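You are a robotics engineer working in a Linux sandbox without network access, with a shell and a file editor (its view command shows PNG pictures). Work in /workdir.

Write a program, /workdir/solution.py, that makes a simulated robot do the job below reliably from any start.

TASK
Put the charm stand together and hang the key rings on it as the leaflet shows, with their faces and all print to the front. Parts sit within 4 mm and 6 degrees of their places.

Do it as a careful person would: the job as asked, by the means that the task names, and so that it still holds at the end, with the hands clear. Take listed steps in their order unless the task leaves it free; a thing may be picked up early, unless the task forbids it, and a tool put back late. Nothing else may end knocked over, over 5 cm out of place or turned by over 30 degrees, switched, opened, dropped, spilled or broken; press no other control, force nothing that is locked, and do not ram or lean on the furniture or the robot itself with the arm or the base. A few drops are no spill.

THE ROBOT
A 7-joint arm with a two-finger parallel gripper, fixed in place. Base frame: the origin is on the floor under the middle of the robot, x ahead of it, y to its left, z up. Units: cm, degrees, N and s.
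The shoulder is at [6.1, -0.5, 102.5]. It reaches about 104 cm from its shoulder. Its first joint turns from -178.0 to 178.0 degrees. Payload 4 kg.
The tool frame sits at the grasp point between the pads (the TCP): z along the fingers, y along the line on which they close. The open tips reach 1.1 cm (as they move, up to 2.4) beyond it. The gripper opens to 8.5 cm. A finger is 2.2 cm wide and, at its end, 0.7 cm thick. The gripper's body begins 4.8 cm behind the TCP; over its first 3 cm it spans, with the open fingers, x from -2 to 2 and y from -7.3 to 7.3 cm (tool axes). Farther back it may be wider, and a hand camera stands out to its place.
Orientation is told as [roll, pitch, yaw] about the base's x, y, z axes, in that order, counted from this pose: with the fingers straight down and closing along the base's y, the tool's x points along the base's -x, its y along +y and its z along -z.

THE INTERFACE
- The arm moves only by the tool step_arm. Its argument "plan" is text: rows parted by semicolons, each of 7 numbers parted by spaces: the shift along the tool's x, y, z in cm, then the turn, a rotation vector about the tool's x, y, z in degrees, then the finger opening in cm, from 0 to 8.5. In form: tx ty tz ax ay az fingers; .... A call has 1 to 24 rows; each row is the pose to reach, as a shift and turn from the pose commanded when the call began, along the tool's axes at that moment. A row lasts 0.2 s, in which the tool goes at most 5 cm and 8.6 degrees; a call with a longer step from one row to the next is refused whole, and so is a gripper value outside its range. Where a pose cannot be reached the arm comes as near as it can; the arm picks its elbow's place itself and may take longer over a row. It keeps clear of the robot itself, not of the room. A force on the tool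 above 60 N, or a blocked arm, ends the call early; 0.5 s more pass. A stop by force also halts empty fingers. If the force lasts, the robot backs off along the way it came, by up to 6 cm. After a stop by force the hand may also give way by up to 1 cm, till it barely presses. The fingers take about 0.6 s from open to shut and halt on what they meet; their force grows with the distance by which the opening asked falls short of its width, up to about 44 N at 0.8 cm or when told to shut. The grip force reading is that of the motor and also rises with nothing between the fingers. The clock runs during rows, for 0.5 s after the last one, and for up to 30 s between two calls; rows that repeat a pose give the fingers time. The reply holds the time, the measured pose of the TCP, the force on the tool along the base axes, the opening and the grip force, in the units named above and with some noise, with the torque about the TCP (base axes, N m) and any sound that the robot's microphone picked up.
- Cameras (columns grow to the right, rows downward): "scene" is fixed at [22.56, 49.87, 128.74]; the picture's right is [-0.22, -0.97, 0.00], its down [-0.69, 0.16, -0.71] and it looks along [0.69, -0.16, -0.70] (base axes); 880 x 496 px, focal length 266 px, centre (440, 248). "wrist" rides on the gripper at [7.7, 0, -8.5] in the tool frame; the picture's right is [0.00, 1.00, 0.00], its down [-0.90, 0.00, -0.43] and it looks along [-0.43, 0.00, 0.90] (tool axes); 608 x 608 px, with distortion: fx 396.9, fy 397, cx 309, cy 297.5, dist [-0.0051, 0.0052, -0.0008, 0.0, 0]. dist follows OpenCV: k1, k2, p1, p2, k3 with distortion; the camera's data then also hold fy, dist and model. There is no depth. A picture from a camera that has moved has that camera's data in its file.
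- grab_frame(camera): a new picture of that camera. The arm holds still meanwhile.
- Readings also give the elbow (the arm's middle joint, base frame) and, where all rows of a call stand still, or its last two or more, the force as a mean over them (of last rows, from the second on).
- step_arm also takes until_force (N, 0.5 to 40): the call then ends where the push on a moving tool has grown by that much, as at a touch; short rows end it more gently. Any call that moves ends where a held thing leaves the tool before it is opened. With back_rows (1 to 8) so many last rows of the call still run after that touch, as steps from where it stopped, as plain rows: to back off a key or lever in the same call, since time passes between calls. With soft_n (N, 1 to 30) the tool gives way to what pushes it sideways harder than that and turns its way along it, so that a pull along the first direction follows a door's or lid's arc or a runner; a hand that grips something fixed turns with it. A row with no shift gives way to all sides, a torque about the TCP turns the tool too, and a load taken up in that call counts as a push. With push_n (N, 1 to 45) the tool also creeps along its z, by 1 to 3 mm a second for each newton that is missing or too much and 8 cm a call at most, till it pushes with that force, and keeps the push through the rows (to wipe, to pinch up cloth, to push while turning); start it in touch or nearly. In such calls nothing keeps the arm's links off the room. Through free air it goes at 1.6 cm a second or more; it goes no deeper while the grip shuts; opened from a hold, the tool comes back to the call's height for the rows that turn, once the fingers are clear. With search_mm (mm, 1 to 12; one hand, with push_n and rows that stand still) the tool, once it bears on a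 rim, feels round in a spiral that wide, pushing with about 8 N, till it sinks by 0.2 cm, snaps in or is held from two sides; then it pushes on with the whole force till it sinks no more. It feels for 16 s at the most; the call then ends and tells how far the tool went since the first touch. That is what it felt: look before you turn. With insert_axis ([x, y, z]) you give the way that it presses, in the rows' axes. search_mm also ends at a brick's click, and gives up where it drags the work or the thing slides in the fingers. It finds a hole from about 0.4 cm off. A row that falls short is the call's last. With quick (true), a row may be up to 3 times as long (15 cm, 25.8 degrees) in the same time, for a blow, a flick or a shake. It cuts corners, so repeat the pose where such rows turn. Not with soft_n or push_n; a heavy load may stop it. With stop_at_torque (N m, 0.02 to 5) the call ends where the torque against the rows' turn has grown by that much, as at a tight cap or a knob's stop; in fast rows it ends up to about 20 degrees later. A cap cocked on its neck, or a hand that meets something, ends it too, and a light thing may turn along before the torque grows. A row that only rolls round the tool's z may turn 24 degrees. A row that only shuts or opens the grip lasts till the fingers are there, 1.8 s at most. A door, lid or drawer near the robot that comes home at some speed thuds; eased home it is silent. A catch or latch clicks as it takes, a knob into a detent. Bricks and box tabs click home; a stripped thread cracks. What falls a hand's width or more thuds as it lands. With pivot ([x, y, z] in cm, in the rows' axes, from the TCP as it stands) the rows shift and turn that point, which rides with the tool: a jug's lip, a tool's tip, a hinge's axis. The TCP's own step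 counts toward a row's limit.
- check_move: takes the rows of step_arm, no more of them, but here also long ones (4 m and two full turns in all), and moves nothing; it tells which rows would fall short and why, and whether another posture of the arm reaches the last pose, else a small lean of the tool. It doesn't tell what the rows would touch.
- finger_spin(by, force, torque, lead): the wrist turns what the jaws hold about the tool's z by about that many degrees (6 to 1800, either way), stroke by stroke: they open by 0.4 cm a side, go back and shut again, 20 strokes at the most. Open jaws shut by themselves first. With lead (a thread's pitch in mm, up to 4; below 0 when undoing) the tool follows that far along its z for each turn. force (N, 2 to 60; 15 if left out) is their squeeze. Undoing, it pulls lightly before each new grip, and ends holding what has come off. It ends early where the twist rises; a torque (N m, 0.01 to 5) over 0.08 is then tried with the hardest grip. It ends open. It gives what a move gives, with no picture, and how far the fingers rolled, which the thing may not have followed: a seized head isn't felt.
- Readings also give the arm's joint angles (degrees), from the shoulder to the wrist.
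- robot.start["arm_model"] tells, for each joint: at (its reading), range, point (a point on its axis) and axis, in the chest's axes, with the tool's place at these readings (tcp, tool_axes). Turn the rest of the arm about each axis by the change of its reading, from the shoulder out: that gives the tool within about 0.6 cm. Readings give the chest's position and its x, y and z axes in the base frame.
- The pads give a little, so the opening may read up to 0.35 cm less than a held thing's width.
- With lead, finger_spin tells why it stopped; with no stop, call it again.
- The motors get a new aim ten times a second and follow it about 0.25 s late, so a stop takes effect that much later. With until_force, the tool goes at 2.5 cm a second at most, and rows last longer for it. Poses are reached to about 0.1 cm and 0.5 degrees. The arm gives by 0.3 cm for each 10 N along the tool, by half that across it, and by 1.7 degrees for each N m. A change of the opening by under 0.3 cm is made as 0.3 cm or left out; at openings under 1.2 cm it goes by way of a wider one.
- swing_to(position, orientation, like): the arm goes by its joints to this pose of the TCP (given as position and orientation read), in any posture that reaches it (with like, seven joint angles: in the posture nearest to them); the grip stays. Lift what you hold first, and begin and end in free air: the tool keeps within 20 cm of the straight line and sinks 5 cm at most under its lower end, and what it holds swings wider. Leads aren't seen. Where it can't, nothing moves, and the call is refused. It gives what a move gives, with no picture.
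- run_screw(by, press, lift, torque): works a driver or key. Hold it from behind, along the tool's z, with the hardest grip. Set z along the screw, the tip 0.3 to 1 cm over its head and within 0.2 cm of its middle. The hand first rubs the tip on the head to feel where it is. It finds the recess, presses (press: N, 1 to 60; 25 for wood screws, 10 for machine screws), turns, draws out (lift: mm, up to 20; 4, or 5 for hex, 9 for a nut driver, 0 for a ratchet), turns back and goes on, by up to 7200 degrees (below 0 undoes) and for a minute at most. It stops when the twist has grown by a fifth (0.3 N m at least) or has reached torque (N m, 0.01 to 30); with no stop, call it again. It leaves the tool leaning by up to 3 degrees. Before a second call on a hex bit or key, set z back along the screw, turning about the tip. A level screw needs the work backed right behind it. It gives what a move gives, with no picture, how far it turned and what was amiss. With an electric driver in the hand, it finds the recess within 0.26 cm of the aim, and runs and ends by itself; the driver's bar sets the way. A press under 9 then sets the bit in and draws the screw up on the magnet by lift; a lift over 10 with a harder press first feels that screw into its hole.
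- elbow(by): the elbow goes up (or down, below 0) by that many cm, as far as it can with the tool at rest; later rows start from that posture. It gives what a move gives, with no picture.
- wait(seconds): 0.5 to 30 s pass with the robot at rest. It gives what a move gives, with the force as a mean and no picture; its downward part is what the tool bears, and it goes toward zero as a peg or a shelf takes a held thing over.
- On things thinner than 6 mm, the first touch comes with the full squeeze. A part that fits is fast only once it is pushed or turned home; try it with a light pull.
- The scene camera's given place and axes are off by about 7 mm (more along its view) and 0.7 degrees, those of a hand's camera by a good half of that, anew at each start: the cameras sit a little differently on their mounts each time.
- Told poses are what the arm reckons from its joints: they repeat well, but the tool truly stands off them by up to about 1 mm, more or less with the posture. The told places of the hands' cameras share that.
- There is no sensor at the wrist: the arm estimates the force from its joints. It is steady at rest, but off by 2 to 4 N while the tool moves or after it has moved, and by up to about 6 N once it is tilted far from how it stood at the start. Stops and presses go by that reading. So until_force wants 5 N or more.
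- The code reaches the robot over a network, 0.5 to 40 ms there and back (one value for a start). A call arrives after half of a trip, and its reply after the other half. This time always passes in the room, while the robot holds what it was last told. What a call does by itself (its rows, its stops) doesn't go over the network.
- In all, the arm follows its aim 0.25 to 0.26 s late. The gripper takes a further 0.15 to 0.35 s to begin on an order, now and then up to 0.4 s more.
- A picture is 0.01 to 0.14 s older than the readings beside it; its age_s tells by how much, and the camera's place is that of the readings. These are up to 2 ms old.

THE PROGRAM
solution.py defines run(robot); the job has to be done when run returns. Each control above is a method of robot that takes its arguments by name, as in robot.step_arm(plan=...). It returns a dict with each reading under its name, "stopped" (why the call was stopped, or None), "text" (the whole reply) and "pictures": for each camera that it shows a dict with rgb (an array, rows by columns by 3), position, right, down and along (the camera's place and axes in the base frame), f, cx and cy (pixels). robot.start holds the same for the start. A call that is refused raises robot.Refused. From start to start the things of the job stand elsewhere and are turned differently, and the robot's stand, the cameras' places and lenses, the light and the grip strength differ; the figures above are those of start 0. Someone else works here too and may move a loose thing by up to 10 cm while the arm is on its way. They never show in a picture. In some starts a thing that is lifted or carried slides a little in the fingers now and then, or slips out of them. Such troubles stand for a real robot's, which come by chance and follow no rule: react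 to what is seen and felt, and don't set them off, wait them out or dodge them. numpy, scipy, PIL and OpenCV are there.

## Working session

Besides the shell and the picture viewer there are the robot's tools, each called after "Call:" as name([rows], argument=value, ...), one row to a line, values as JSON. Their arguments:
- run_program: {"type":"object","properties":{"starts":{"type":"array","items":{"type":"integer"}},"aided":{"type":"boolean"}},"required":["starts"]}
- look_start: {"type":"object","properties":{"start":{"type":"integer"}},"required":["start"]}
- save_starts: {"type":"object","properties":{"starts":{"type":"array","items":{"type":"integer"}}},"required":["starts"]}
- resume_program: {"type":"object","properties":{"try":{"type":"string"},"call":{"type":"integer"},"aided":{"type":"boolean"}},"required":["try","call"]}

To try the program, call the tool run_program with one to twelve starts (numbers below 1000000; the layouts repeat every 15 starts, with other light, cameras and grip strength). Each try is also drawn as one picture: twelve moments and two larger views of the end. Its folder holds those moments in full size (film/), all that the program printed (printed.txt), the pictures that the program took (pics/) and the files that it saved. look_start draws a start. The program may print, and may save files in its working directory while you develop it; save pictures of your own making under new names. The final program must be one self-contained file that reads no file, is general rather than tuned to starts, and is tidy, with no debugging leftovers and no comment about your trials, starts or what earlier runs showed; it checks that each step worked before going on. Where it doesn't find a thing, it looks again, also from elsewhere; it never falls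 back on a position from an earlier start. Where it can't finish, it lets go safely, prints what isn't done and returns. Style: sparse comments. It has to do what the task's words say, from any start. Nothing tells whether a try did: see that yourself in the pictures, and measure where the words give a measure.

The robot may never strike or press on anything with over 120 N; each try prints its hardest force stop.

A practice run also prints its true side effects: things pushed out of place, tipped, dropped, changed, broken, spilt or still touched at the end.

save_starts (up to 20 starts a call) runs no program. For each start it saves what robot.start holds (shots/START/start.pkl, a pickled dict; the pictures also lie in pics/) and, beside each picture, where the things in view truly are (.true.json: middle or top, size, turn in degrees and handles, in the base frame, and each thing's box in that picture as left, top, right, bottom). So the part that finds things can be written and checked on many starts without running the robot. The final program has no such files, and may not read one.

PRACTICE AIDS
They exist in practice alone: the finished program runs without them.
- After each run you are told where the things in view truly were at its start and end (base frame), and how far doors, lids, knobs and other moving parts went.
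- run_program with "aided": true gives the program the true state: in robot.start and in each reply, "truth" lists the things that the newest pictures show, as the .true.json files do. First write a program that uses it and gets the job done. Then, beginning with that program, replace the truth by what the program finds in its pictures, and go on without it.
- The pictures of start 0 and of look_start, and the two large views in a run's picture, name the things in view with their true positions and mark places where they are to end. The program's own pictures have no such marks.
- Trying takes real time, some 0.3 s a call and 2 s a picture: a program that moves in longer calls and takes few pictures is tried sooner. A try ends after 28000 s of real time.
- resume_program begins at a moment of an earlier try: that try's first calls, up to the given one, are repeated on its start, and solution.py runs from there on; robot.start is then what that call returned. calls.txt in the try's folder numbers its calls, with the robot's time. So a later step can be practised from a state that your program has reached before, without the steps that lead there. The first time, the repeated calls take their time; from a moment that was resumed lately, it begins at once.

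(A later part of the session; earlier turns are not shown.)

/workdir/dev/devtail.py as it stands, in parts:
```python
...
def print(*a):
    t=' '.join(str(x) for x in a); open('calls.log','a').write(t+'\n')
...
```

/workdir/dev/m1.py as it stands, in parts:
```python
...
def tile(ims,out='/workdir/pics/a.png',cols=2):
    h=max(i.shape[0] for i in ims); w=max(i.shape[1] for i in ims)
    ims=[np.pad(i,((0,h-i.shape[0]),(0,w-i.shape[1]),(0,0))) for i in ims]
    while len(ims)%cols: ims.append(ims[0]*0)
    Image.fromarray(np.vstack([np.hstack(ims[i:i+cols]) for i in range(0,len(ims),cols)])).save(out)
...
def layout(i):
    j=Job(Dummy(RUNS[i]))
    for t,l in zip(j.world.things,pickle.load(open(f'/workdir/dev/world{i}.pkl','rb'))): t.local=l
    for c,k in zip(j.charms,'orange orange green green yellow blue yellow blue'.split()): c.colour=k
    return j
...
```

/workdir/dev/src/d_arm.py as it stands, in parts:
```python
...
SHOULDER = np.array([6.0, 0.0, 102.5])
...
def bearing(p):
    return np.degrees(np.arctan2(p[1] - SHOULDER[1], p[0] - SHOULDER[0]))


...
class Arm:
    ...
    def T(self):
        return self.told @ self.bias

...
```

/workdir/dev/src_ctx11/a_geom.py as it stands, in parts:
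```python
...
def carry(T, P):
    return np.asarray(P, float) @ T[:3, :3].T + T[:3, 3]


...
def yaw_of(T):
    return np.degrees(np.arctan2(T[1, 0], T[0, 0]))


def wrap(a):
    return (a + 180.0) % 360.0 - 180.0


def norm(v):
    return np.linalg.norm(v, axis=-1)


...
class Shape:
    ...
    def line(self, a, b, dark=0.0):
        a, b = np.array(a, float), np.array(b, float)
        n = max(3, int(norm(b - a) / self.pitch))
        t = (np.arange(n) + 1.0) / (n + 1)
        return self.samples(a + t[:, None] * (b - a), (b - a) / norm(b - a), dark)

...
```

Call:
run_program(starts=[187,188,189,190,191,192,193,194,195,196,197,198], aided=true)

```text
start 187: the program ran to its end; ended at 627 s after 432 calls; force stops 0; side effects: none; picture: runs/039_start187/film.png
truly, at the start (base frame, cm): slotted stand base middle [68.8, 32.1, 75.2], turned -49.0 degrees; stepped side panel middle [82.6, 15.4, 85.4], turned -41.0 degrees; stepped side panel middle [88.3, 10.3, 85.4], turned -41.0 degrees; peg rail middle [40.6, 40.1, 76.1], turned 46.0 degrees; peg rail middle [36.3, 44.3, 76.1], turned 46.0 degrees; header sign middle [31.1, 49.4, 78.4], turned 46.0 degrees; price tag middle [75.0, 3.8, 76.5], turned -37.0 degrees; pink clay dish middle [83.5, -1.2, 75.1], turned 68.0 degrees; green clay dish middle [63.6, -0.9, 75.1], turned -90.0 degrees; orange cat key ring middle [43.6, 25.3, 77.3], turned -55.0 degrees; green cat key ring middle [54.2, 10.1, 77.3], turned -55.0 degrees; orange cat key ring middle [47.1, 20.3, 77.3], turned -55.0 degrees; green cat key ring middle [50.6, 15.2, 77.3], turned -55.0 degrees; blue bear key ring middle [52.0, 23.7, 77.3], turned -55.0 degrees; yellow bear key ring middle [55.6, 18.6, 77.3],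 turned -55.0 degrees; blue bear key ring middle [59.1, 13.5, 77.3], turned -55.0 degrees
truly, at the end (base frame, cm): slotted stand base middle [66.7, 35.9, 75.2], turned -15.0 degrees; stepped side panel middle [78.3, 35.8, 85.4], turned -15.0 degrees; stepped side panel middle [56.7, 41.7, 85.4], turned -15.0 degrees; peg rail middle [67.4, 38.5, 95.1], turned -15.0 degrees; peg rail middle [66.4, 34.6, 86.3], turned -15.0 degrees; header sign middle [68.5, 42.2, 97.5], turned -15.0 degrees; price tag middle [65.1, 29.5, 77.5], turned -15.0 degrees; pink clay dish middle [59.3, 32.2, 77.0], turned 128.0 degrees; green clay dish middle [71.3, 29.0, 77.0], turned -45.0 degrees; orange cat key ring middle [59.0, 36.3, 84.4], turned -15.0 degrees; green cat key ring middle [63.9, 34.8, 84.4], turned -15.0 degrees; orange cat key ring middle [68.6, 33.6, 84.4], turned -15.0 degrees; green cat key ring middle [73.6, 32.2, 84.4], turned -15.0 degrees; blue bear key ring middle [69.7, 37.5, 93.2], turned -15.0 degrees; yellow bear key ring middle [64.9, 38.8, 93.2], turned -15.0 degrees; blue bear key ring middle [60.0, 40.1, 93.2], turned -17.0 degrees

start 188: the program ran to its end; ended at 641 s after 431 calls; force stops 0; side effects: none; picture: runs/039_start188/film.png
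truly, at the start (base frame, cm): slotted stand base middle [65.7, 33.1, 75.2], turned -44.0 degrees; stepped side panel middle [76.6, 17.6, 85.4], turned -39.0 degrees; stepped side panel middle [82.4, 12.8, 85.4], turned -39.0 degrees; peg rail middle [52.6, 49.9, 76.1], turned 47.0 degrees; peg rail middle [48.2, 53.9, 76.1], turned 47.0 degrees; header sign middle [42.8, 58.9, 78.4], turned 47.0 degrees; price tag middle [72.3, 6.3, 76.5], turned -12.0 degrees; pink clay dish middle [67.7, -5.0, 75.1], turned 126.0 degrees; green clay dish middle [101.3, 13.1, 75.1], turned -131.0 degrees; orange cat key ring middle [43.4, 20.7, 77.3], turned -35.0 degrees; green cat key ring middle [58.5, 9.9, 77.3], turned -35.0 degrees; orange cat key ring middle [48.4, 17.1, 77.3], turned -35.0 degrees; green cat key ring middle [53.5, 13.5, 77.3], turned -35.0 degrees; blue bear key ring middle [51.9, 22.0, 77.3], turned -35.0 degrees; yellow bear key ring middle [56.9, 18.4, 77.3], turned -35.0 degrees; blue bear key ring middle [62.0, 14.8, 77.3], turned -35.0 degrees
truly, at the end (base frame, cm): slotted stand base middle [63.8, 34.0, 75.2], turned -20.0 degrees; stepped side panel middle [75.3, 33.0, 85.4], turned -20.0 degrees; stepped side panel middle [54.2, 40.6, 85.4], turned -20.0 degrees; peg rail middle [64.7, 36.5, 95.1], turned -20.0 degrees; peg rail middle [63.3, 32.8, 86.3], turned -20.0 degrees; header sign middle [66.0, 40.2, 97.5], turned -20.0 degrees; price tag middle [61.6, 27.8, 77.5], turned -20.0 degrees; pink clay dish middle [56.1, 30.9, 77.0], turned 166.0 degrees; green clay dish middle [67.8, 26.8, 77.0], turned -67.0 degrees; orange cat key ring middle [65.6, 31.5, 84.4], turned -23.0 degrees; green cat key ring middle [70.2, 30.0, 84.4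], turned -20.0 degrees; orange cat key ring middle [56.1, 35.0, 84.4], turned -20.0 degrees; green cat key ring middle [60.9, 33.2, 84.4], turned -22.0 degrees; blue bear key ring middle [57.4, 38.7, 93.2], turned -21.0 degrees; yellow bear key ring middle [62.2, 37.1, 93.2], turned -20.0 degrees; blue bear key ring middle [66.9, 35.3, 93.2], turned -20.0 degrees

start 189: the program ran to its end; ended at 615 s after 422 calls; force stops 0; side effects: none; picture: runs/039_start189/film.png
truly, at the start (base frame, cm): slotted stand base middle [56.2, 38.9, 75.2], turned -3.0 degrees; stepped side panel middle [75.0, 25.1, 85.4], turned -48.0 degrees; stepped side panel middle [80.1, 19.4, 85.4], turned -48.0 degrees; peg rail middle [33.8, 46.8, 76.1], turned 44.0 degrees; peg rail middle [29.6, 51.2, 76.1], turned 44.0 degrees; header sign middle [24.6, 56.5, 78.4], turned 44.0 degrees; price tag middle [61.6, 8.7, 76.5], turned -23.0 degrees; pink clay dish middle [70.5, -6.5, 75.1], turned 152.0 degrees; green clay dish middle [82.9, 8.2, 75.1], turned -160.0 degrees; orange cat key ring middle [26.8, 26.3, 77.3], turned -48.0 degrees; green cat key ring middle [39.2, 12.5, 77.3], turned -48.0 degrees; orange cat key ring middle [30.9, 21.7, 77.3], turned -48.0 degrees; green cat key ring middle [35.1, 17.1, 77.3], turned -48.0 degrees; blue bear key ring middle [35.4, 25.7, 77.3], turned -48.0 degrees; yellow bear key ring middle [39.5, 21.1, 77.3], turned -48.0 degrees; blue bear key ring middle [43.7, 16.5, 77.3], turned -48.0 degrees
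truly, at the end (base frame, cm): slotted stand base middle [56.3, 39.1, 75.2], turned -3.0 degrees; stepped side panel middle [67.6, 41.6, 85.4], turned -3.0 degrees; stepped side panel middle [45.3, 42.7, 85.4], turned -3.0 degrees; peg rail middle [56.4, 41.9, 95.1], turned -3.0 degrees; peg rail middle [56.2, 37.9, 86.3], turned -3.0 degrees; header sign middle [56.6, 45.7, 97.5], turned -3.0 degrees; price tag middle [56.0, 32.5, 77.5], turned -3.0 degrees; pink clay dish middle [49.8, 34.0, 77.0], turned -149.0 degrees; green clay dish middle [62.3, 33.4, 77.0], turned -97.0 degrees; orange cat key ring middle [48.7, 37.7, 84.4], turned -4.0 degrees; green cat key ring middle [53.7, 37.6, 84.4], turned -3.0 degrees; orange cat key ring middle [58.8, 37.3, 84.4], turned -1.0 degrees; green cat key ring middle [63.7, 37.2, 84.4], turned 0.0 degrees; blue bear key ring middle [59.0, 41.4, 93.2], turned -3.0 degrees; yellow bear key ring middle [63.8, 41.2, 93.2], turned -2.0 degrees; blue bear key ring middle [48.9, 41.8, 93.2], turned -2.0 degrees

start 190: the program ran to its end; ended at 684 s after 457 calls; force stops 0; side effects: none; picture: runs/039_start190/film.png
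truly, at the start (base frame, cm): slotted stand base middle [66.3, 41.8, 75.2], turned 166.0 degrees; stepped side panel middle [82.4, 21.9, 85.4], turned -77.0 degrees; stepped side panel middle [84.1, 14.5, 85.4], turned -77.0 degrees; peg rail middle [44.3, 49.8, 76.1], turned 43.0 degrees; peg rail middle [40.3, 54.2, 76.1], turned 43.0 degrees; header sign middle [35.3, 59.5, 78.4], turned 43.0 degrees; price tag middle [73.0, 7.7, 76.5], turned -62.0 degrees; pink clay dish middle [67.0, 0.7, 75.1], turned -153.0 degrees; green clay dish middle [76.8, -6.2, 75.1], turned 99.0 degrees; orange cat key ring middle [44.2, 24.4, 77.3], turned -47.0 degrees; green cat key ring middle [56.9, 10.8, 77.3], turned -47.0 degrees; orange cat key ring middle [48.4, 19.9, 77.3], turned -47.0 degrees; green cat key ring middle [52.7, 15.3, 77.3], turned -47.0 degrees; blue bear key ring middle [52.8, 24.0, 77.3], turned -47.0 degrees; yellow bear key ring middle [57.0, 19.4, 77.3], turned -47.0 degrees; blue bear key ring middle [61.3, 14.9, 77.3], turned -47.0 degrees
truly, at the end (base frame, cm): slotted stand base middle [61.6, 40.6, 75.2], turned -12.0 degrees; stepped side panel middle [73.2, 41.2, 85.4], turned -12.0 degrees; stepped side panel middle [51.3, 45.9, 85.4], turned -12.0 degrees; peg rail middle [62.2, 43.2, 95.1], turned -12.0 degrees; peg rail middle [61.3, 39.3, 86.3], turned -12.0 degrees; header sign middle [63.0, 47.1, 97.5], turned -12.0 degrees; price tag middle [60.2, 34.2, 77.5], turned -12.0 degrees; pink clay dish middle [54.3, 36.6, 77.0], turned -107.0 degrees; green clay dish middle [66.6, 33.9, 77.0], turned 148.0 degrees; orange cat key ring middle [63.8, 38.4, 84.4], turned -11.0 degrees; green cat key ring middle [68.6, 37.2, 84.4],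 turned -12.0 degrees; orange cat key ring middle [54.0, 40.6, 84.4], turned -15.0 degrees; green cat key ring middle [58.7, 39.3, 84.4], turned -14.0 degrees; blue bear key ring middle [54.8, 44.5, 93.2], turned -13.0 degrees; yellow bear key ring middle [59.7, 43.4, 93.2], turned -12.0 degrees; blue bear key ring middle [64.5, 42.4, 93.2], turned -12.0 degrees

start 191: the program ran to its end; ended at 684 s after 472 calls; force stops 0; side effects: none; picture: runs/039_start191/film.png
truly, at the start (base frame, cm): slotted stand base middle [62.3, 33.5, 75.2], turned 133.0 degrees; stepped side panel middle [86.0, 31.2, 85.4], turned -48.0 degrees; stepped side panel middle [91.0, 25.6, 85.4], turned -48.0 degrees; peg rail middle [39.9, 43.2, 76.1], turned 21.0 degrees; peg rail middle [37.7, 48.8, 76.1], turned 21.0 degrees; header sign middle [35.0, 55.7, 78.4], turned 21.0 degrees; price tag middle [78.1, 19.9, 76.5], turned -70.0 degrees; pink clay dish middle [72.9, 8.9, 75.1], turned -91.0 degrees; green clay dish middle [74.6, -7.4, 75.1], turned -120.0 degrees; orange cat key ring middle [45.0, 24.1, 77.3], turned -53.0 degrees; green cat key ring middle [56.2, 9.2, 77.3], turned -53.0 degrees; orange cat key ring middle [48.7, 19.1, 77.3], turned -53.0 degrees; green cat key ring middle [52.5, 14.2, 77.3], turned -53.0 degrees; blue bear key ring middle [53.5, 22.8, 77.3], turned -53.0 degrees; yellow bear key ring middle [57.3, 17.8, 77.3], turned -53.0 degrees; blue bear key ring middle [61.0, 12.9, 77.3], turned -53.0 degrees
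truly, at the end (base frame, cm): slotted stand base middle [65.5, 38.7, 75.2], turned -11.0 degrees; stepped side panel middle [77.1, 39.5, 85.4], turned -11.0 degrees; stepped side panel middle [55.1, 43.8, 85.4], turned -11.0 degrees; peg rail middle [66.0, 41.3, 95.1], turned -11.0 degrees; peg rail middle [65.3, 37.4, 86.3], turned -11.0 degrees; header sign middle [66.8, 45.2, 97.5], turned -11.0 degrees; price tag middle [64.3, 32.2, 77.5], turned -11.0 degrees; pink clay dish middle [58.2, 34.6, 77.0], turned -44.0 degrees; green clay dish middle [70.6, 32.1, 77.0], turned -70.0 degrees; orange cat key ring middle [57.9, 38.4, 84.4], turned -14.0 degrees; green cat key ring middle [62.7, 37.6, 84.4], turned -13.0 degrees; orange cat key ring middle [67.6, 36.7, 84.4], turned -12.0 degrees; green cat key ring middle [72.4, 35.5, 84.4], turned -9.0 degrees; blue bear key ring middle [58.5, 42.3, 93.2], turned -12.0 degrees; yellow bear key ring middle [63.4, 41.5, 93.2], turned -13.0 degrees; blue bear key ring middle [68.5, 40.5, 93.2], turned -10.0 degrees

start 192: the program ran to its end; ended at 640 s after 436 calls; force stops 0; side effects: none; picture: runs/039_start192/film.png
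truly, at the start (base frame, cm): slotted stand base middle [65.3, 41.8, 75.2], turned -49.0 degrees; stepped side panel middle [74.8, 20.4, 85.4], turned -26.0 degrees; stepped side panel middle [81.6, 17.0, 85.4], turned -26.0 degrees; peg rail middle [46.1, 48.1, 76.1], turned 48.0 degrees; peg rail middle [41.7, 52.2, 76.1], turned 48.0 degrees; header sign middle [36.3, 57.1, 78.4], turned 48.0 degrees; price tag middle [69.3, 9.0, 76.5], turned -6.0 degrees; pink clay dish middle [76.3, -2.0, 75.1], turned -163.0 degrees; green clay dish middle [53.7, 29.6, 75.1], turned 95.0 degrees; orange cat key ring middle [34.2, 24.1, 77.3], turned -37.0 degrees; green cat key ring middle [49.1, 12.9, 77.3], turned -37.0 degrees; orange cat key ring middle [39.1, 20.4, 77.3], turned -37.0 degrees; green cat key ring middle [44.1, 16.6, 77.3], turned -37.0 degrees; blue bear key ring middle [42.8, 25.1, 77.3], turned -37.0 degrees; yellow bear key ring middle [47.7, 21.4, 77.3], turned -37.0 degrees; blue bear key ring middle [52.7, 17.7, 77.3], turned -37.0 degrees
truly, at the end (base frame, cm): slotted stand base middle [62.4, 40.9, 75.2], turned -14.0 degrees; stepped side panel middle [74.0, 41.2, 85.4], turned -14.0 degrees; stepped side panel middle [52.2, 46.5, 85.4], turned -14.0 degrees; peg rail middle [63.0, 43.5, 95.1], turned -14.0 degrees; peg rail middle [62.1, 39.7, 86.3], turned -14.0 degrees; header sign middle [63.9, 47.3, 97.5], turned -14.0 degrees; price tag middle [60.8, 34.5, 77.5], turned -14.0 degrees; pink clay dish middle [54.9, 37.2, 77.0], turned -117.0 degrees; green clay dish middle [67.1, 34.1, 77.0], turned 157.0 degrees; orange cat key ring middle [64.3, 38.7, 84.4], turned -14.0 degrees; green cat key ring middle [59.6, 39.8, 84.4],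 turned -15.0 degrees; orange cat key ring middle [54.7, 41.0, 84.4], turned -14.0 degrees; green cat key ring middle [69.1, 37.3, 84.4], turned -14.0 degrees; blue bear key ring middle [65.3, 42.6, 93.2], turned -14.0 degrees; yellow bear key ring middle [60.4, 43.8, 93.2], turned -14.0 degrees; blue bear key ring middle [55.5, 44.9, 93.2], turned -15.0 degrees

start 193: the program ran to its end; ended at 640 s after 439 calls; force stops 0; side effects: none; picture: runs/039_start193/film.png
truly, at the start (base frame, cm): slotted stand base middle [71.5, 27.9, 75.2], turned -127.0 degrees; stepped side panel middle [75.6, 6.4, 85.4], turned -42.0 degrees; stepped side panel middle [81.2, 1.3, 85.4], turned -42.0 degrees; peg rail middle [48.4, 34.0, 76.1], turned 51.0 degrees; peg rail middle [43.8, 37.8, 76.1], turned 51.0 degrees; header sign middle [38.1, 42.4, 78.4], turned 51.0 degrees; price tag middle [70.0, -8.8, 76.5], turned -51.0 degrees; pink clay dish middle [73.8, -18.7, 75.1], turned -19.0 degrees; green clay dish middle [89.3, -4.4, 75.1], turned 52.0 degrees; orange cat key ring middle [41.1, 12.5, 77.3], turned -43.0 degrees; green cat key ring middle [54.6, -0.3, 77.3], turned -43.0 degrees; orange cat key ring middle [45.6, 8.2, 77.3], turned -43.0 degrees; green cat key ring middle [50.1, 4.0, 77.3], turned -43.0 degrees; blue bear key ring middle [49.7, 12.6, 77.3], turned -43.0 degrees; yellow bear key ring middle [54.2, 8.4, 77.3], turned -43.0 degrees; blue bear key ring middle [58.7, 4.1, 77.3], turned -43.0 degrees
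truly, at the end (base frame, cm): slotted stand base middle [65.9, 26.7, 75.2], turned -35.0 degrees; stepped side panel middle [76.8, 22.6, 85.4], turned -35.0 degrees; stepped side panel middle [58.5, 35.6, 85.4], turned -35.0 degrees; peg rail middle [67.5, 28.9, 95.1], turned -35.0 degrees; peg rail middle [65.2, 25.6, 86.3], turned -35.0 degrees; header sign middle [69.7, 32.1, 97.5], turned -35.0 degrees; price tag middle [62.1, 21.3, 77.5], turned -35.0 degrees; pink clay dish middle [57.6, 25.8, 77.0], turned 3.0 degrees; green clay dish middle [67.9, 18.6, 77.0], turned 81.0 degrees; orange cat key ring middle [67.0, 24.0, 84.4], turned -36.0 degrees; green cat key ring middle [71.1, 20.9, 84.4], turned -34.0 degrees; orange cat key ring middle [58.7, 29.6, 84.4], turned -36.0 degrees; green cat key ring middle [62.8, 26.7, 84.4], turned -38.0 degrees; blue bear key ring middle [69.2, 27.1, 93.2], turned -39.0 degrees; yellow bear key ring middle [65.2, 30.0, 93.2], turned -36.0 degrees; blue bear key ring middle [61.2, 32.9, 93.2], turned -36.0 degrees

start 194: the program ran to its end; ended at 647 s after 446 calls; force stops 0; side effects: none; picture: runs/039_start194/film.png
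truly, at the start (base frame, cm): slotted stand base middle [61.3, 37.9, 75.2], turned 60.0 degrees; stepped side panel middle [76.7, 20.1, 85.4], turned -49.0 degrees; stepped side panel middle [81.7, 14.4, 85.4], turned -49.0 degrees; peg rail middle [34.8, 38.4, 76.1], turned 31.0 degrees; peg rail middle [31.6, 43.5, 76.1], turned 31.0 degrees; header sign middle [27.8, 49.8, 78.4], turned 31.0 degrees; price tag middle [65.7, 7.5, 76.5], turned -20.0 degrees; pink clay dish middle [82.1, 3.6, 75.1], turned 70.0 degrees; green clay dish middle [68.1, -8.3, 75.1], turned -157.0 degrees; orange cat key ring middle [39.8, 20.5, 77.3], turned -42.0 degrees; green cat key ring middle [53.6, 8.0, 77.3], turned -42.0 degrees; orange cat key ring middle [44.4, 16.3, 77.3], turned -42.0 degrees; green cat key ring middle [49.0, 12.1, 77.3], turned -42.0 degrees; blue bear key ring middle [48.4, 20.7, 77.3], turned -42.0 degrees; yellow bear key ring middle [53.0, 16.6, 77.3], turned -42.0 degrees; blue bear key ring middle [57.6, 12.4, 77.3], turned -42.0 degrees
truly, at the end (base frame, cm): slotted stand base middle [62.4, 38.3, 75.2], turned -13.0 degrees; stepped side panel middle [74.1, 38.7, 85.4], turned -13.0 degrees; stepped side panel middle [52.3, 43.9, 85.4], turned -13.0 degrees; peg rail middle [63.1, 41.0, 95.1], turned -13.0 degrees; peg rail middle [62.2, 37.1, 86.3], turned -13.0 degrees; header sign middle [64.0, 44.8, 97.5], turned -13.0 degrees; price tag middle [60.9, 31.9, 77.5], turned -13.0 degrees; pink clay dish middle [55.1, 34.6, 77.1], turned 112.0 degrees; green clay dish middle [67.3, 31.6, 77.0], turned -108.0 degrees; orange cat key ring middle [64.5, 36.2, 84.4], turned -13.0 degrees; green cat key ring middle [59.6, 37.3, 84.4], turned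 -15.0 degrees; orange cat key ring middle [54.7, 38.4, 84.4], turned -14.0 degrees; green cat key ring middle [69.4, 34.9, 84.4], turned -14.0 degrees; blue bear key ring middle [65.3, 40.1, 93.2], turned -15.0 degrees; yellow bear key ring middle [60.6, 41.2, 93.2], turned -17.0 degrees; blue bear key ring middle [55.6, 42.3, 93.2], turned -15.0 degrees

start 195: the program ran to its end; ended at 555 s after 388 calls; force stops 0; side effects: none; picture: runs/039_start195/film.png
truly, at the start (base frame, cm): slotted stand base middle [64.3, 31.9, 75.2], turned -32.0 degrees; stepped side panel middle [84.2, 20.0, 85.4], turned -74.0 degrees; stepped side panel middle [86.2, 12.7, 85.4], turned -74.0 degrees; peg rail middle [43.1, 41.3, 76.1], turned 41.0 degrees; peg rail middle [39.1, 45.9, 76.1], turned 41.0 degrees; header sign middle [34.3, 51.4, 78.4], turned 41.0 degrees; price tag middle [69.1, 5.0, 76.5], turned -45.0 degrees; pink clay dish middle [73.6, -7.9, 75.1], turned -110.0 degrees; green clay dish middle [67.1, -2.8, 75.1], turned 66.0 degrees; orange cat key ring middle [44.4, 19.2, 77.3], turned -44.0 degrees; green cat key ring middle [57.7, 6.2, 77.3], turned -44.0 degrees; orange cat key ring middle [48.9, 14.9, 77.3], turned -44.0 degrees; green cat key ring middle [53.3, 10.6, 77.3], turned -44.0 degrees; blue bear key ring middle [53.1, 19.2, 77.3], turned -44.0 degrees; yellow bear key ring middle [57.5, 14.9, 77.3], turned -44.0 degrees; blue bear key ring middle [61.9, 10.5, 77.3], turned -44.0 degrees
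truly, at the end (base frame, cm): slotted stand base middle [64.4, 31.9, 75.2], turned -32.0 degrees; stepped side panel middle [75.5, 28.6, 85.4], turned -32.0 degrees; stepped side panel middle [56.5, 40.4, 85.4], turned -32.0 degrees; peg rail middle [65.8, 34.2, 95.1], turned -32.0 degrees; peg rail middle [63.7, 30.8, 86.3], turned -32.0 degrees; header sign middle [67.9, 37.6, 97.5], turned -32.0 degrees; price tag middle [60.9, 26.4, 77.5], turned -32.0 degrees; pink clay dish middle [56.3, 30.6, 77.0], turned -84.0 degrees; green clay dish middle [66.7, 24.0, 77.0], turned 94.0 degrees; orange cat key ring middle [65.6, 29.2, 84.4], turned -31.0 degrees; green cat key ring middle [69.9, 26.4, 84.4], turned -31.0 degrees; orange cat key ring middle [57.1, 34.3, 84.4], turned -30.0 degrees; green cat key ring middle [61.4, 31.8, 84.4], turned -30.0 degrees; blue bear key ring middle [59.2, 37.8, 93.2], turned -30.0 degrees; yellow bear key ring middle [63.4, 35.2, 93.2], turned -34.0 degrees; blue bear key ring middle [67.7, 32.5, 93.2], turned -30.0 degrees

start 196: the program ran to its end; ended at 606 s after 417 calls; force stops 0; side effects: none; picture: runs/039_start196/film.png
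truly, at the start (base frame, cm): slotted stand base middle [62.4, 38.4, 75.2], turned 62.0 degrees; stepped side panel middle [73.6, 18.0, 85.4], turned -39.0 degrees; stepped side panel middle [79.6, 13.3, 85.4], turned -39.0 degrees; peg rail middle [32.8, 38.3, 76.1], turned 50.0 degrees; peg rail middle [28.2, 42.1, 76.1], turned 50.0 degrees; header sign middle [22.6, 46.8, 78.4], turned 50.0 degrees; price tag middle [57.2, 9.4, 76.5], turned -31.0 degrees; pink clay dish middle [73.6, 0.7, 75.1], turned -130.0 degrees; green clay dish middle [51.5, -0.5, 75.1], turned 35.0 degrees; orange cat key ring middle [32.0, 21.8, 77.3], turned -27.0 degrees; green cat key ring middle [48.5, 13.3, 77.3], turned -27.0 degrees; orange cat key ring middle [37.5, 19.0, 77.3], turned -27.0 degrees; green cat key ring middle [43.0, 16.1, 77.3], turned -27.0 degrees; blue bear key ring middle [40.3, 24.3, 77.3], turned -27.0 degrees; yellow bear key ring middle [45.8, 21.4, 77.3], turned -27.0 degrees; blue bear key ring middle [51.3, 18.6, 77.3], turned -27.0 degrees
truly, at the end (base frame, cm): slotted stand base middle [60.4, 39.8, 75.2], turned -12.0 degrees; stepped side panel middle [72.0, 40.5, 85.4], turned -12.0 degrees; stepped side panel middle [50.1, 45.1, 85.4], turned -12.0 degrees; peg rail middle [61.0, 42.5, 95.1], turned -12.0 degrees; peg rail middle [60.2, 38.6, 86.3], turned -12.0 degrees; header sign middle [61.8, 46.3, 97.5], turned -12.0 degrees; price tag middle [59.1, 33.4, 77.5], turned -12.0 degrees; pink clay dish middle [53.2, 35.8, 77.0], turned -86.0 degrees; green clay dish middle [65.4, 33.2, 77.0], turned 73.0 degrees; orange cat key ring middle [62.6, 37.6, 84.4], turned -13.0 degrees; green cat key ring middle [57.5, 38.5, 84.4], turned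 -14.0 degrees; orange cat key ring middle [52.8, 39.7, 84.4], turned -13.0 degrees; green cat key ring middle [67.5, 36.6, 84.4], turned -13.0 degrees; blue bear key ring middle [63.3, 41.6, 93.2], turned -11.0 degrees; yellow bear key ring middle [58.4, 42.6, 93.2], turned -16.0 degrees; blue bear key ring middle [53.5, 43.7, 93.2], turned -14.0 degrees

start 197: the program ran to its end; ended at 608 s after 417 calls; force stops 0; side effects: none; picture: runs/039_start197/film.png
truly, at the start (base frame, cm): slotted stand base middle [66.0, 36.2, 75.2], turned -162.0 degrees; stepped side panel middle [73.7, 17.1, 85.4], turned -44.0 degrees; stepped side panel middle [79.1, 11.8, 85.4], turned -44.0 degrees; peg rail middle [45.9, 48.0, 76.1], turned 42.0 degrees; peg rail middle [41.9, 52.5, 76.1], turned 42.0 degrees; header sign middle [37.0, 58.0, 78.4], turned 42.0 degrees; price tag middle [60.1, 1.7, 76.5], turned -59.0 degrees; pink clay dish middle [92.6, 8.0, 75.1], turned 76.0 degrees; green clay dish middle [81.3, -1.3, 75.1], turned -35.0 degrees; orange cat key ring middle [37.6, 19.2, 77.3], turned -30.0 degrees; green cat key ring middle [53.8, 10.1, 77.3], turned -30.0 degrees; orange cat key ring middle [43.0, 16.2, 77.3], turned -30.0 degrees; green cat key ring middle [48.4, 13.1, 77.3], turned -30.0 degrees; blue bear key ring middle [46.0, 21.4, 77.3], turned -30.0 degrees; yellow bear key ring middle [51.4, 18.3, 77.3], turned -30.0 degrees; blue bear key ring middle [56.8, 15.3, 77.3], turned -30.0 degrees
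truly, at the end (base frame, cm): slotted stand base middle [61.4, 34.5, 75.2], turned -22.0 degrees; stepped side panel middle [72.9, 33.0, 85.4], turned -22.0 degrees; stepped side panel middle [52.2, 41.5, 85.4], turned -22.0 degrees; peg rail middle [62.4, 37.0, 95.1], turned -22.0 degrees; peg rail middle [60.9, 33.3, 86.3], turned -22.0 degrees; header sign middle [63.9, 40.6, 97.5], turned -22.0 degrees; price tag middle [58.9, 28.4, 77.5], turned -23.0 degrees; pink clay dish middle [53.5, 31.8, 77.0], turned 114.0 degrees; green clay dish middle [65.1, 27.1, 77.0], turned 2.0 degrees; orange cat key ring middle [63.2, 32.0, 84.4], turned -23.0 degrees; green cat key ring middle [67.8, 30.0, 84.4], turned -21.0 degrees; orange cat key ring middle [53.8, 35.6, 84.4], turned -25.0 degrees; green cat key ring middle [58.5, 33.9, 84.4], turned -23.0 degrees; blue bear key ring middle [55.3, 39.4, 93.2], turned -23.0 degrees; yellow bear key ring middle [60.0, 37.4, 93.2], turned -25.0 degrees; blue bear key ring middle [64.7, 35.6, 93.2], turned -22.0 degrees

start 198: the program ran to its end; ended at 709 s after 465 calls; force stops 0; side effects: none; picture: runs/039_start198/film.png
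truly, at the start (base frame, cm): slotted stand base middle [56.7, 32.2, 75.2], turned 162.0 degrees; stepped side panel middle [76.2, 17.2, 85.4], turned -43.0 degrees; stepped side panel middle [81.7, 12.0, 85.4], turned -43.0 degrees; peg rail middle [35.5, 42.3, 76.1], turned 41.0 degrees; peg rail middle [31.5, 46.8, 76.1], turned 41.0 degrees; header sign middle [26.7, 52.3, 78.4], turned 41.0 degrees; price tag middle [68.2, 2.9, 76.5], turned -17.0 degrees; pink clay dish middle [58.6, -5.3, 75.1], turned 91.0 degrees; green clay dish middle [76.1, -4.4, 75.1], turned 163.0 degrees; orange cat key ring middle [37.2, 18.7, 77.3], turned -55.0 degrees; green cat key ring middle [47.8, 3.4, 77.3], turned -55.0 degrees; orange cat key ring middle [40.7, 13.6, 77.3], turned -55.0 degrees; green cat key ring middle [44.2, 8.5, 77.3], turned -55.0 degrees; blue bear key ring middle [45.7, 17.0, 77.3], turned -55.0 degrees; yellow bear key ring middle [49.2, 11.9, 77.3], turned -55.0 degrees; blue bear key ring middle [52.7, 6.8, 77.3], turned -55.0 degrees
truly, at the end (base frame, cm): slotted stand base middle [57.9, 32.4, 75.2], turned -25.0 degrees; stepped side panel middle [69.3, 30.4, 85.4], turned -25.0 degrees; stepped side panel middle [49.0, 39.8, 85.4], turned -25.0 degrees; peg rail middle [59.0, 34.8, 95.1], turned -25.0 degrees; peg rail middle [57.3, 31.2, 86.3], turned -25.0 degrees; header sign middle [60.7, 38.4, 97.5], turned -25.0 degrees; price tag middle [55.1, 26.4, 77.5], turned -25.0 degrees; pink clay dish middle [49.9, 30.2, 77.1], turned 123.0 degrees; green clay dish middle [61.3, 24.8, 77.0], turned -176.0 degrees; orange cat key ring middle [50.4, 33.9, 84.4], turned -27.0 degrees; green cat key ring middle [64.0, 27.7, 84.4], turned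 -24.0 degrees; orange cat key ring middle [59.5, 30.0, 84.4], turned -25.0 degrees; green cat key ring middle [54.9, 32.1, 84.4], turned -27.0 degrees; blue bear key ring middle [61.1, 33.5, 93.2], turned -25.0 degrees; yellow bear key ring middle [65.6, 31.5, 93.2], turned -25.0 degrees; blue bear key ring middle [52.0, 37.7, 93.2], turned -25.0 degrees
```

```bash
cd /workdir; export OMP_NUM_THREADS=1; python3 dev/score.py 039; grep -H "Trouble\|^!\|SLID\|located" runs/039_*/calls.log | cut -c1-120 | head -40; cat runs/039_*/calls.log | awk '/^STEP/{s=$2} /^off free/{f=1} /^look base/{if(f){print s,$(NF-1),$NF}; f=0}' | sort -k2 -n | head -8;  cat dev/score.py | head -40
```

```text
039_start187    432 
039_start188    431 
039_start189    422 
039_start190    457 
039_start191    472 
039_start192    436 
039_start193    439 blue bear -0.03 -0.07 -0.05 -3.8 2
039_start194    446 yellow bear 0.08 0.11 -0.05 -3.8 2
039_start195    388 
039_start196    417 yellow bear -0.04 0.03 -0.05 -4.1 2
039_start197    417 
039_start198    465 price tag ?
runs/039_start188/calls.log:SLID
runs/039_start191/calls.log:SLID
runs/039_start191/calls.log:SLID
runs/039_start191/calls.log:SLID
runs/039_start192/calls.log:SLID
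runs/039_start193/calls.log:SLID
runs/039_start194/calls.log:SLID
runs/039_start195/calls.log:SLID
runs/039_start195/calls.log:SLID
runs/039_start195/calls.log:SLID
runs/039_start197/calls.log:SLID
runs/039_start197/calls.log:SLID
runs/039_start198/calls.log:SLID
green 0.7 411
price 0.7 527
price 0.71 519
price 0.72 525
price 0.73 540
price 0.75 536
price 0.77 261
price 0.78 522
# true end offsets in the base's frame (aided runs): python3 dev/score.py 021 [-v]
exec(open('/workdir/dev/m1.py').read())
PL=[('panel',P@shift(z=10.95)) for P in PANEL_PLACES]+[('rail',P@shift(0,-1.35,1.6)) for P in BOARD_PLACES[:2]]+[('header',BOARD_PLACES[2]@shift(z=3.9))]
PL+=[(c+' clay',P@shift(z=1.1)) for c,P in DISH_PLACES.items()]+[('price tag',TAG_PLACE@shift(z=2.1))]+[(c+(' cat' if i<4 else ' bear'),P@shift(z=2.93)) for i,(c,P) in enumerate(CHARM_PLACES)]
def offsets(truth):
    b=[t for t in truth if 'base' in t['name']][0]; out=[]
    yaw=b['yaw']; ps=[t['centre'] for t in truth if 'panel' in t['name']]
    if len(ps)==2:
        d=np.subtract(*ps); y2=np.degrees(np.arctan2(d[1],d[0])); y2=yaw+(y2-yaw+90)%180-90
        if abs(y2-yaw)<1: yaw=(yaw+y2)/2
    B=flat(*b['centre'][:2],yaw)
    for n,P in PL:
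        c=[t for t in truth if n in t['name']]
        if not c: out.append((n,None)); continue
        t=min(c,key=lambda t:norm(carry(inv(B),t['centre'])-P[:3,3]))
        out.append((n,np.r_[carry(inv(B),t['centre'])-P[:3,3],0 if 'clay' in n else wrap(t['yaw']-yaw),t['tilt']]))
    return out
if __name__=='__main__':
  for d in sorted(glob.glob(f'/workdir/runs/{sys.argv[1]}*'),key=lambda s:int(s.split('start')[1])):
    if not glob.glob(d+'/log.pkl'): print(d,'no log'); continue
    L=pickle.load(open(d+'/log.pkl','rb')); print(d.split('/')[-1],end=' ')
    sc=[i for i,(n,k,r) in enumerate(L) if n=='grab_frame' and k['camera']=='scene']
    for i in (sc if '-a' in sys.argv else sc[-1:]):
        print('  ',i,'; '.join('%s %s'%(n,'?' if e is None else ' '.join('%.2g'%v for v in e.round(2))) for k,(n,e) in enumerate(offsets(L[i][2]['truth'])) if (e is None or ('-v' in sys.argv and k>7) or norm(e[:3])>.3 or abs(e[3:]).max()>3.5) and (e is None or norm(e[:3])<4 or i==sc[-1] and not (n=='yellow bear' and abs(abs(e[0])-10)<.5))))
```

```bash
cd /workdir/dev; export OMP_NUM_THREADS=1; cat > t99.py <<'E'
from m1 import *
from PIL import Image,ImageDraw
def plot(js,out='/workdir/pics/a.png',cols=5,s=2.6):
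    ims=[]
    for j in js:
        im=Image.new('RGB',(300,290),'white'); d=ImageDraw.Draw(im)
        px=lambda p:(150-(p[1]-22)*s,285-(p[0]-5)*s)
        d.ellipse([*(np.array(px(SHOULDER))-3),*(np.array(px(SHOULDER))+3)],fill='black')
        for t in j.world.things:
            if t.known:
                for c in t.shape.corners:
                    P=carry(t.T,c)[:,:2]; H=ConvexHull(P+np.random.rand(8,2)*1e-3).vertices
                    d.polygon([px(p) for p in P[H]],outline={'pink':'magenta','green':'green','teal':'cyan'}.get(t.colour,'red' if t is j.base else 'gray'))
        d.line([px(j.base.T[:3,3]),px(carry(j.base.T,(0,-8.5,0)))],fill='red'); d.text((2,2),str(getattr(j,'label','')),fill='black'); d.rectangle([0,0,299,289],outline='black')
        ims.append(np.array(im))
    tile(ims,out,cols)
if __name__=='__main__':
    js=[layout(i) for i in range(15)]
    for i,j in enumerate(js): j.label=i
    plot(js)
    for k,nm in enumerate([t.name for t in js[0].world.things]):
        if js[0].world.things[k].parent is None:
            A=np.array([[bearing(t.T[:3,3]),norm(t.T[:2,3]-SHOULDER[:2]),wrap(yaw_of(t.T)+90-bearing(t.T[:3,3]))] for j in js for t in [j.world.things[k]] if t.known])
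            print('%-16s'%nm,len(A),'bearing',A[:,0].min().round(),A[:,0].max().round(),'r',A[:,1].min().round(),A[:,1].max().round(),'skew',A[:,2].min().round(),A[:,2].max().round())
E
python3 t99.py
```

```text
base             15 bearing 23.0 38.0 r 60.0 73.0 skew -168.0 117.0
panel holder     15 bearing 3.0 19.0 r 72.0 87.0 skew -0.0 63.0
rail holder      15 bearing 46.0 66.0 r 48.0 69.0 skew 53.0 95.0
tag holder       15 bearing -8.0 15.0 r 52.0 75.0 skew 4.0 76.0
key ring holder  15 bearing 9.0 36.0 r 36.0 51.0 skew 5.0 38.0
pink dish        15 bearing -15.0 12.0 r 53.0 87.0 skew 78.0 105.0
green dish       15 bearing -12.0 32.0 r 46.0 96.0 skew 58.0 102.0
leaflet          15 bearing 18.0 25.0 r 88.0 101.0 skew 12.0 41.0
pot              15 bearing -10.0 -1.0 r 76.0 90.0 skew 91.0 100.0
pot              15 bearing -16.0 -6.0 r 70.0 84.0 skew 96.0 106.0
```

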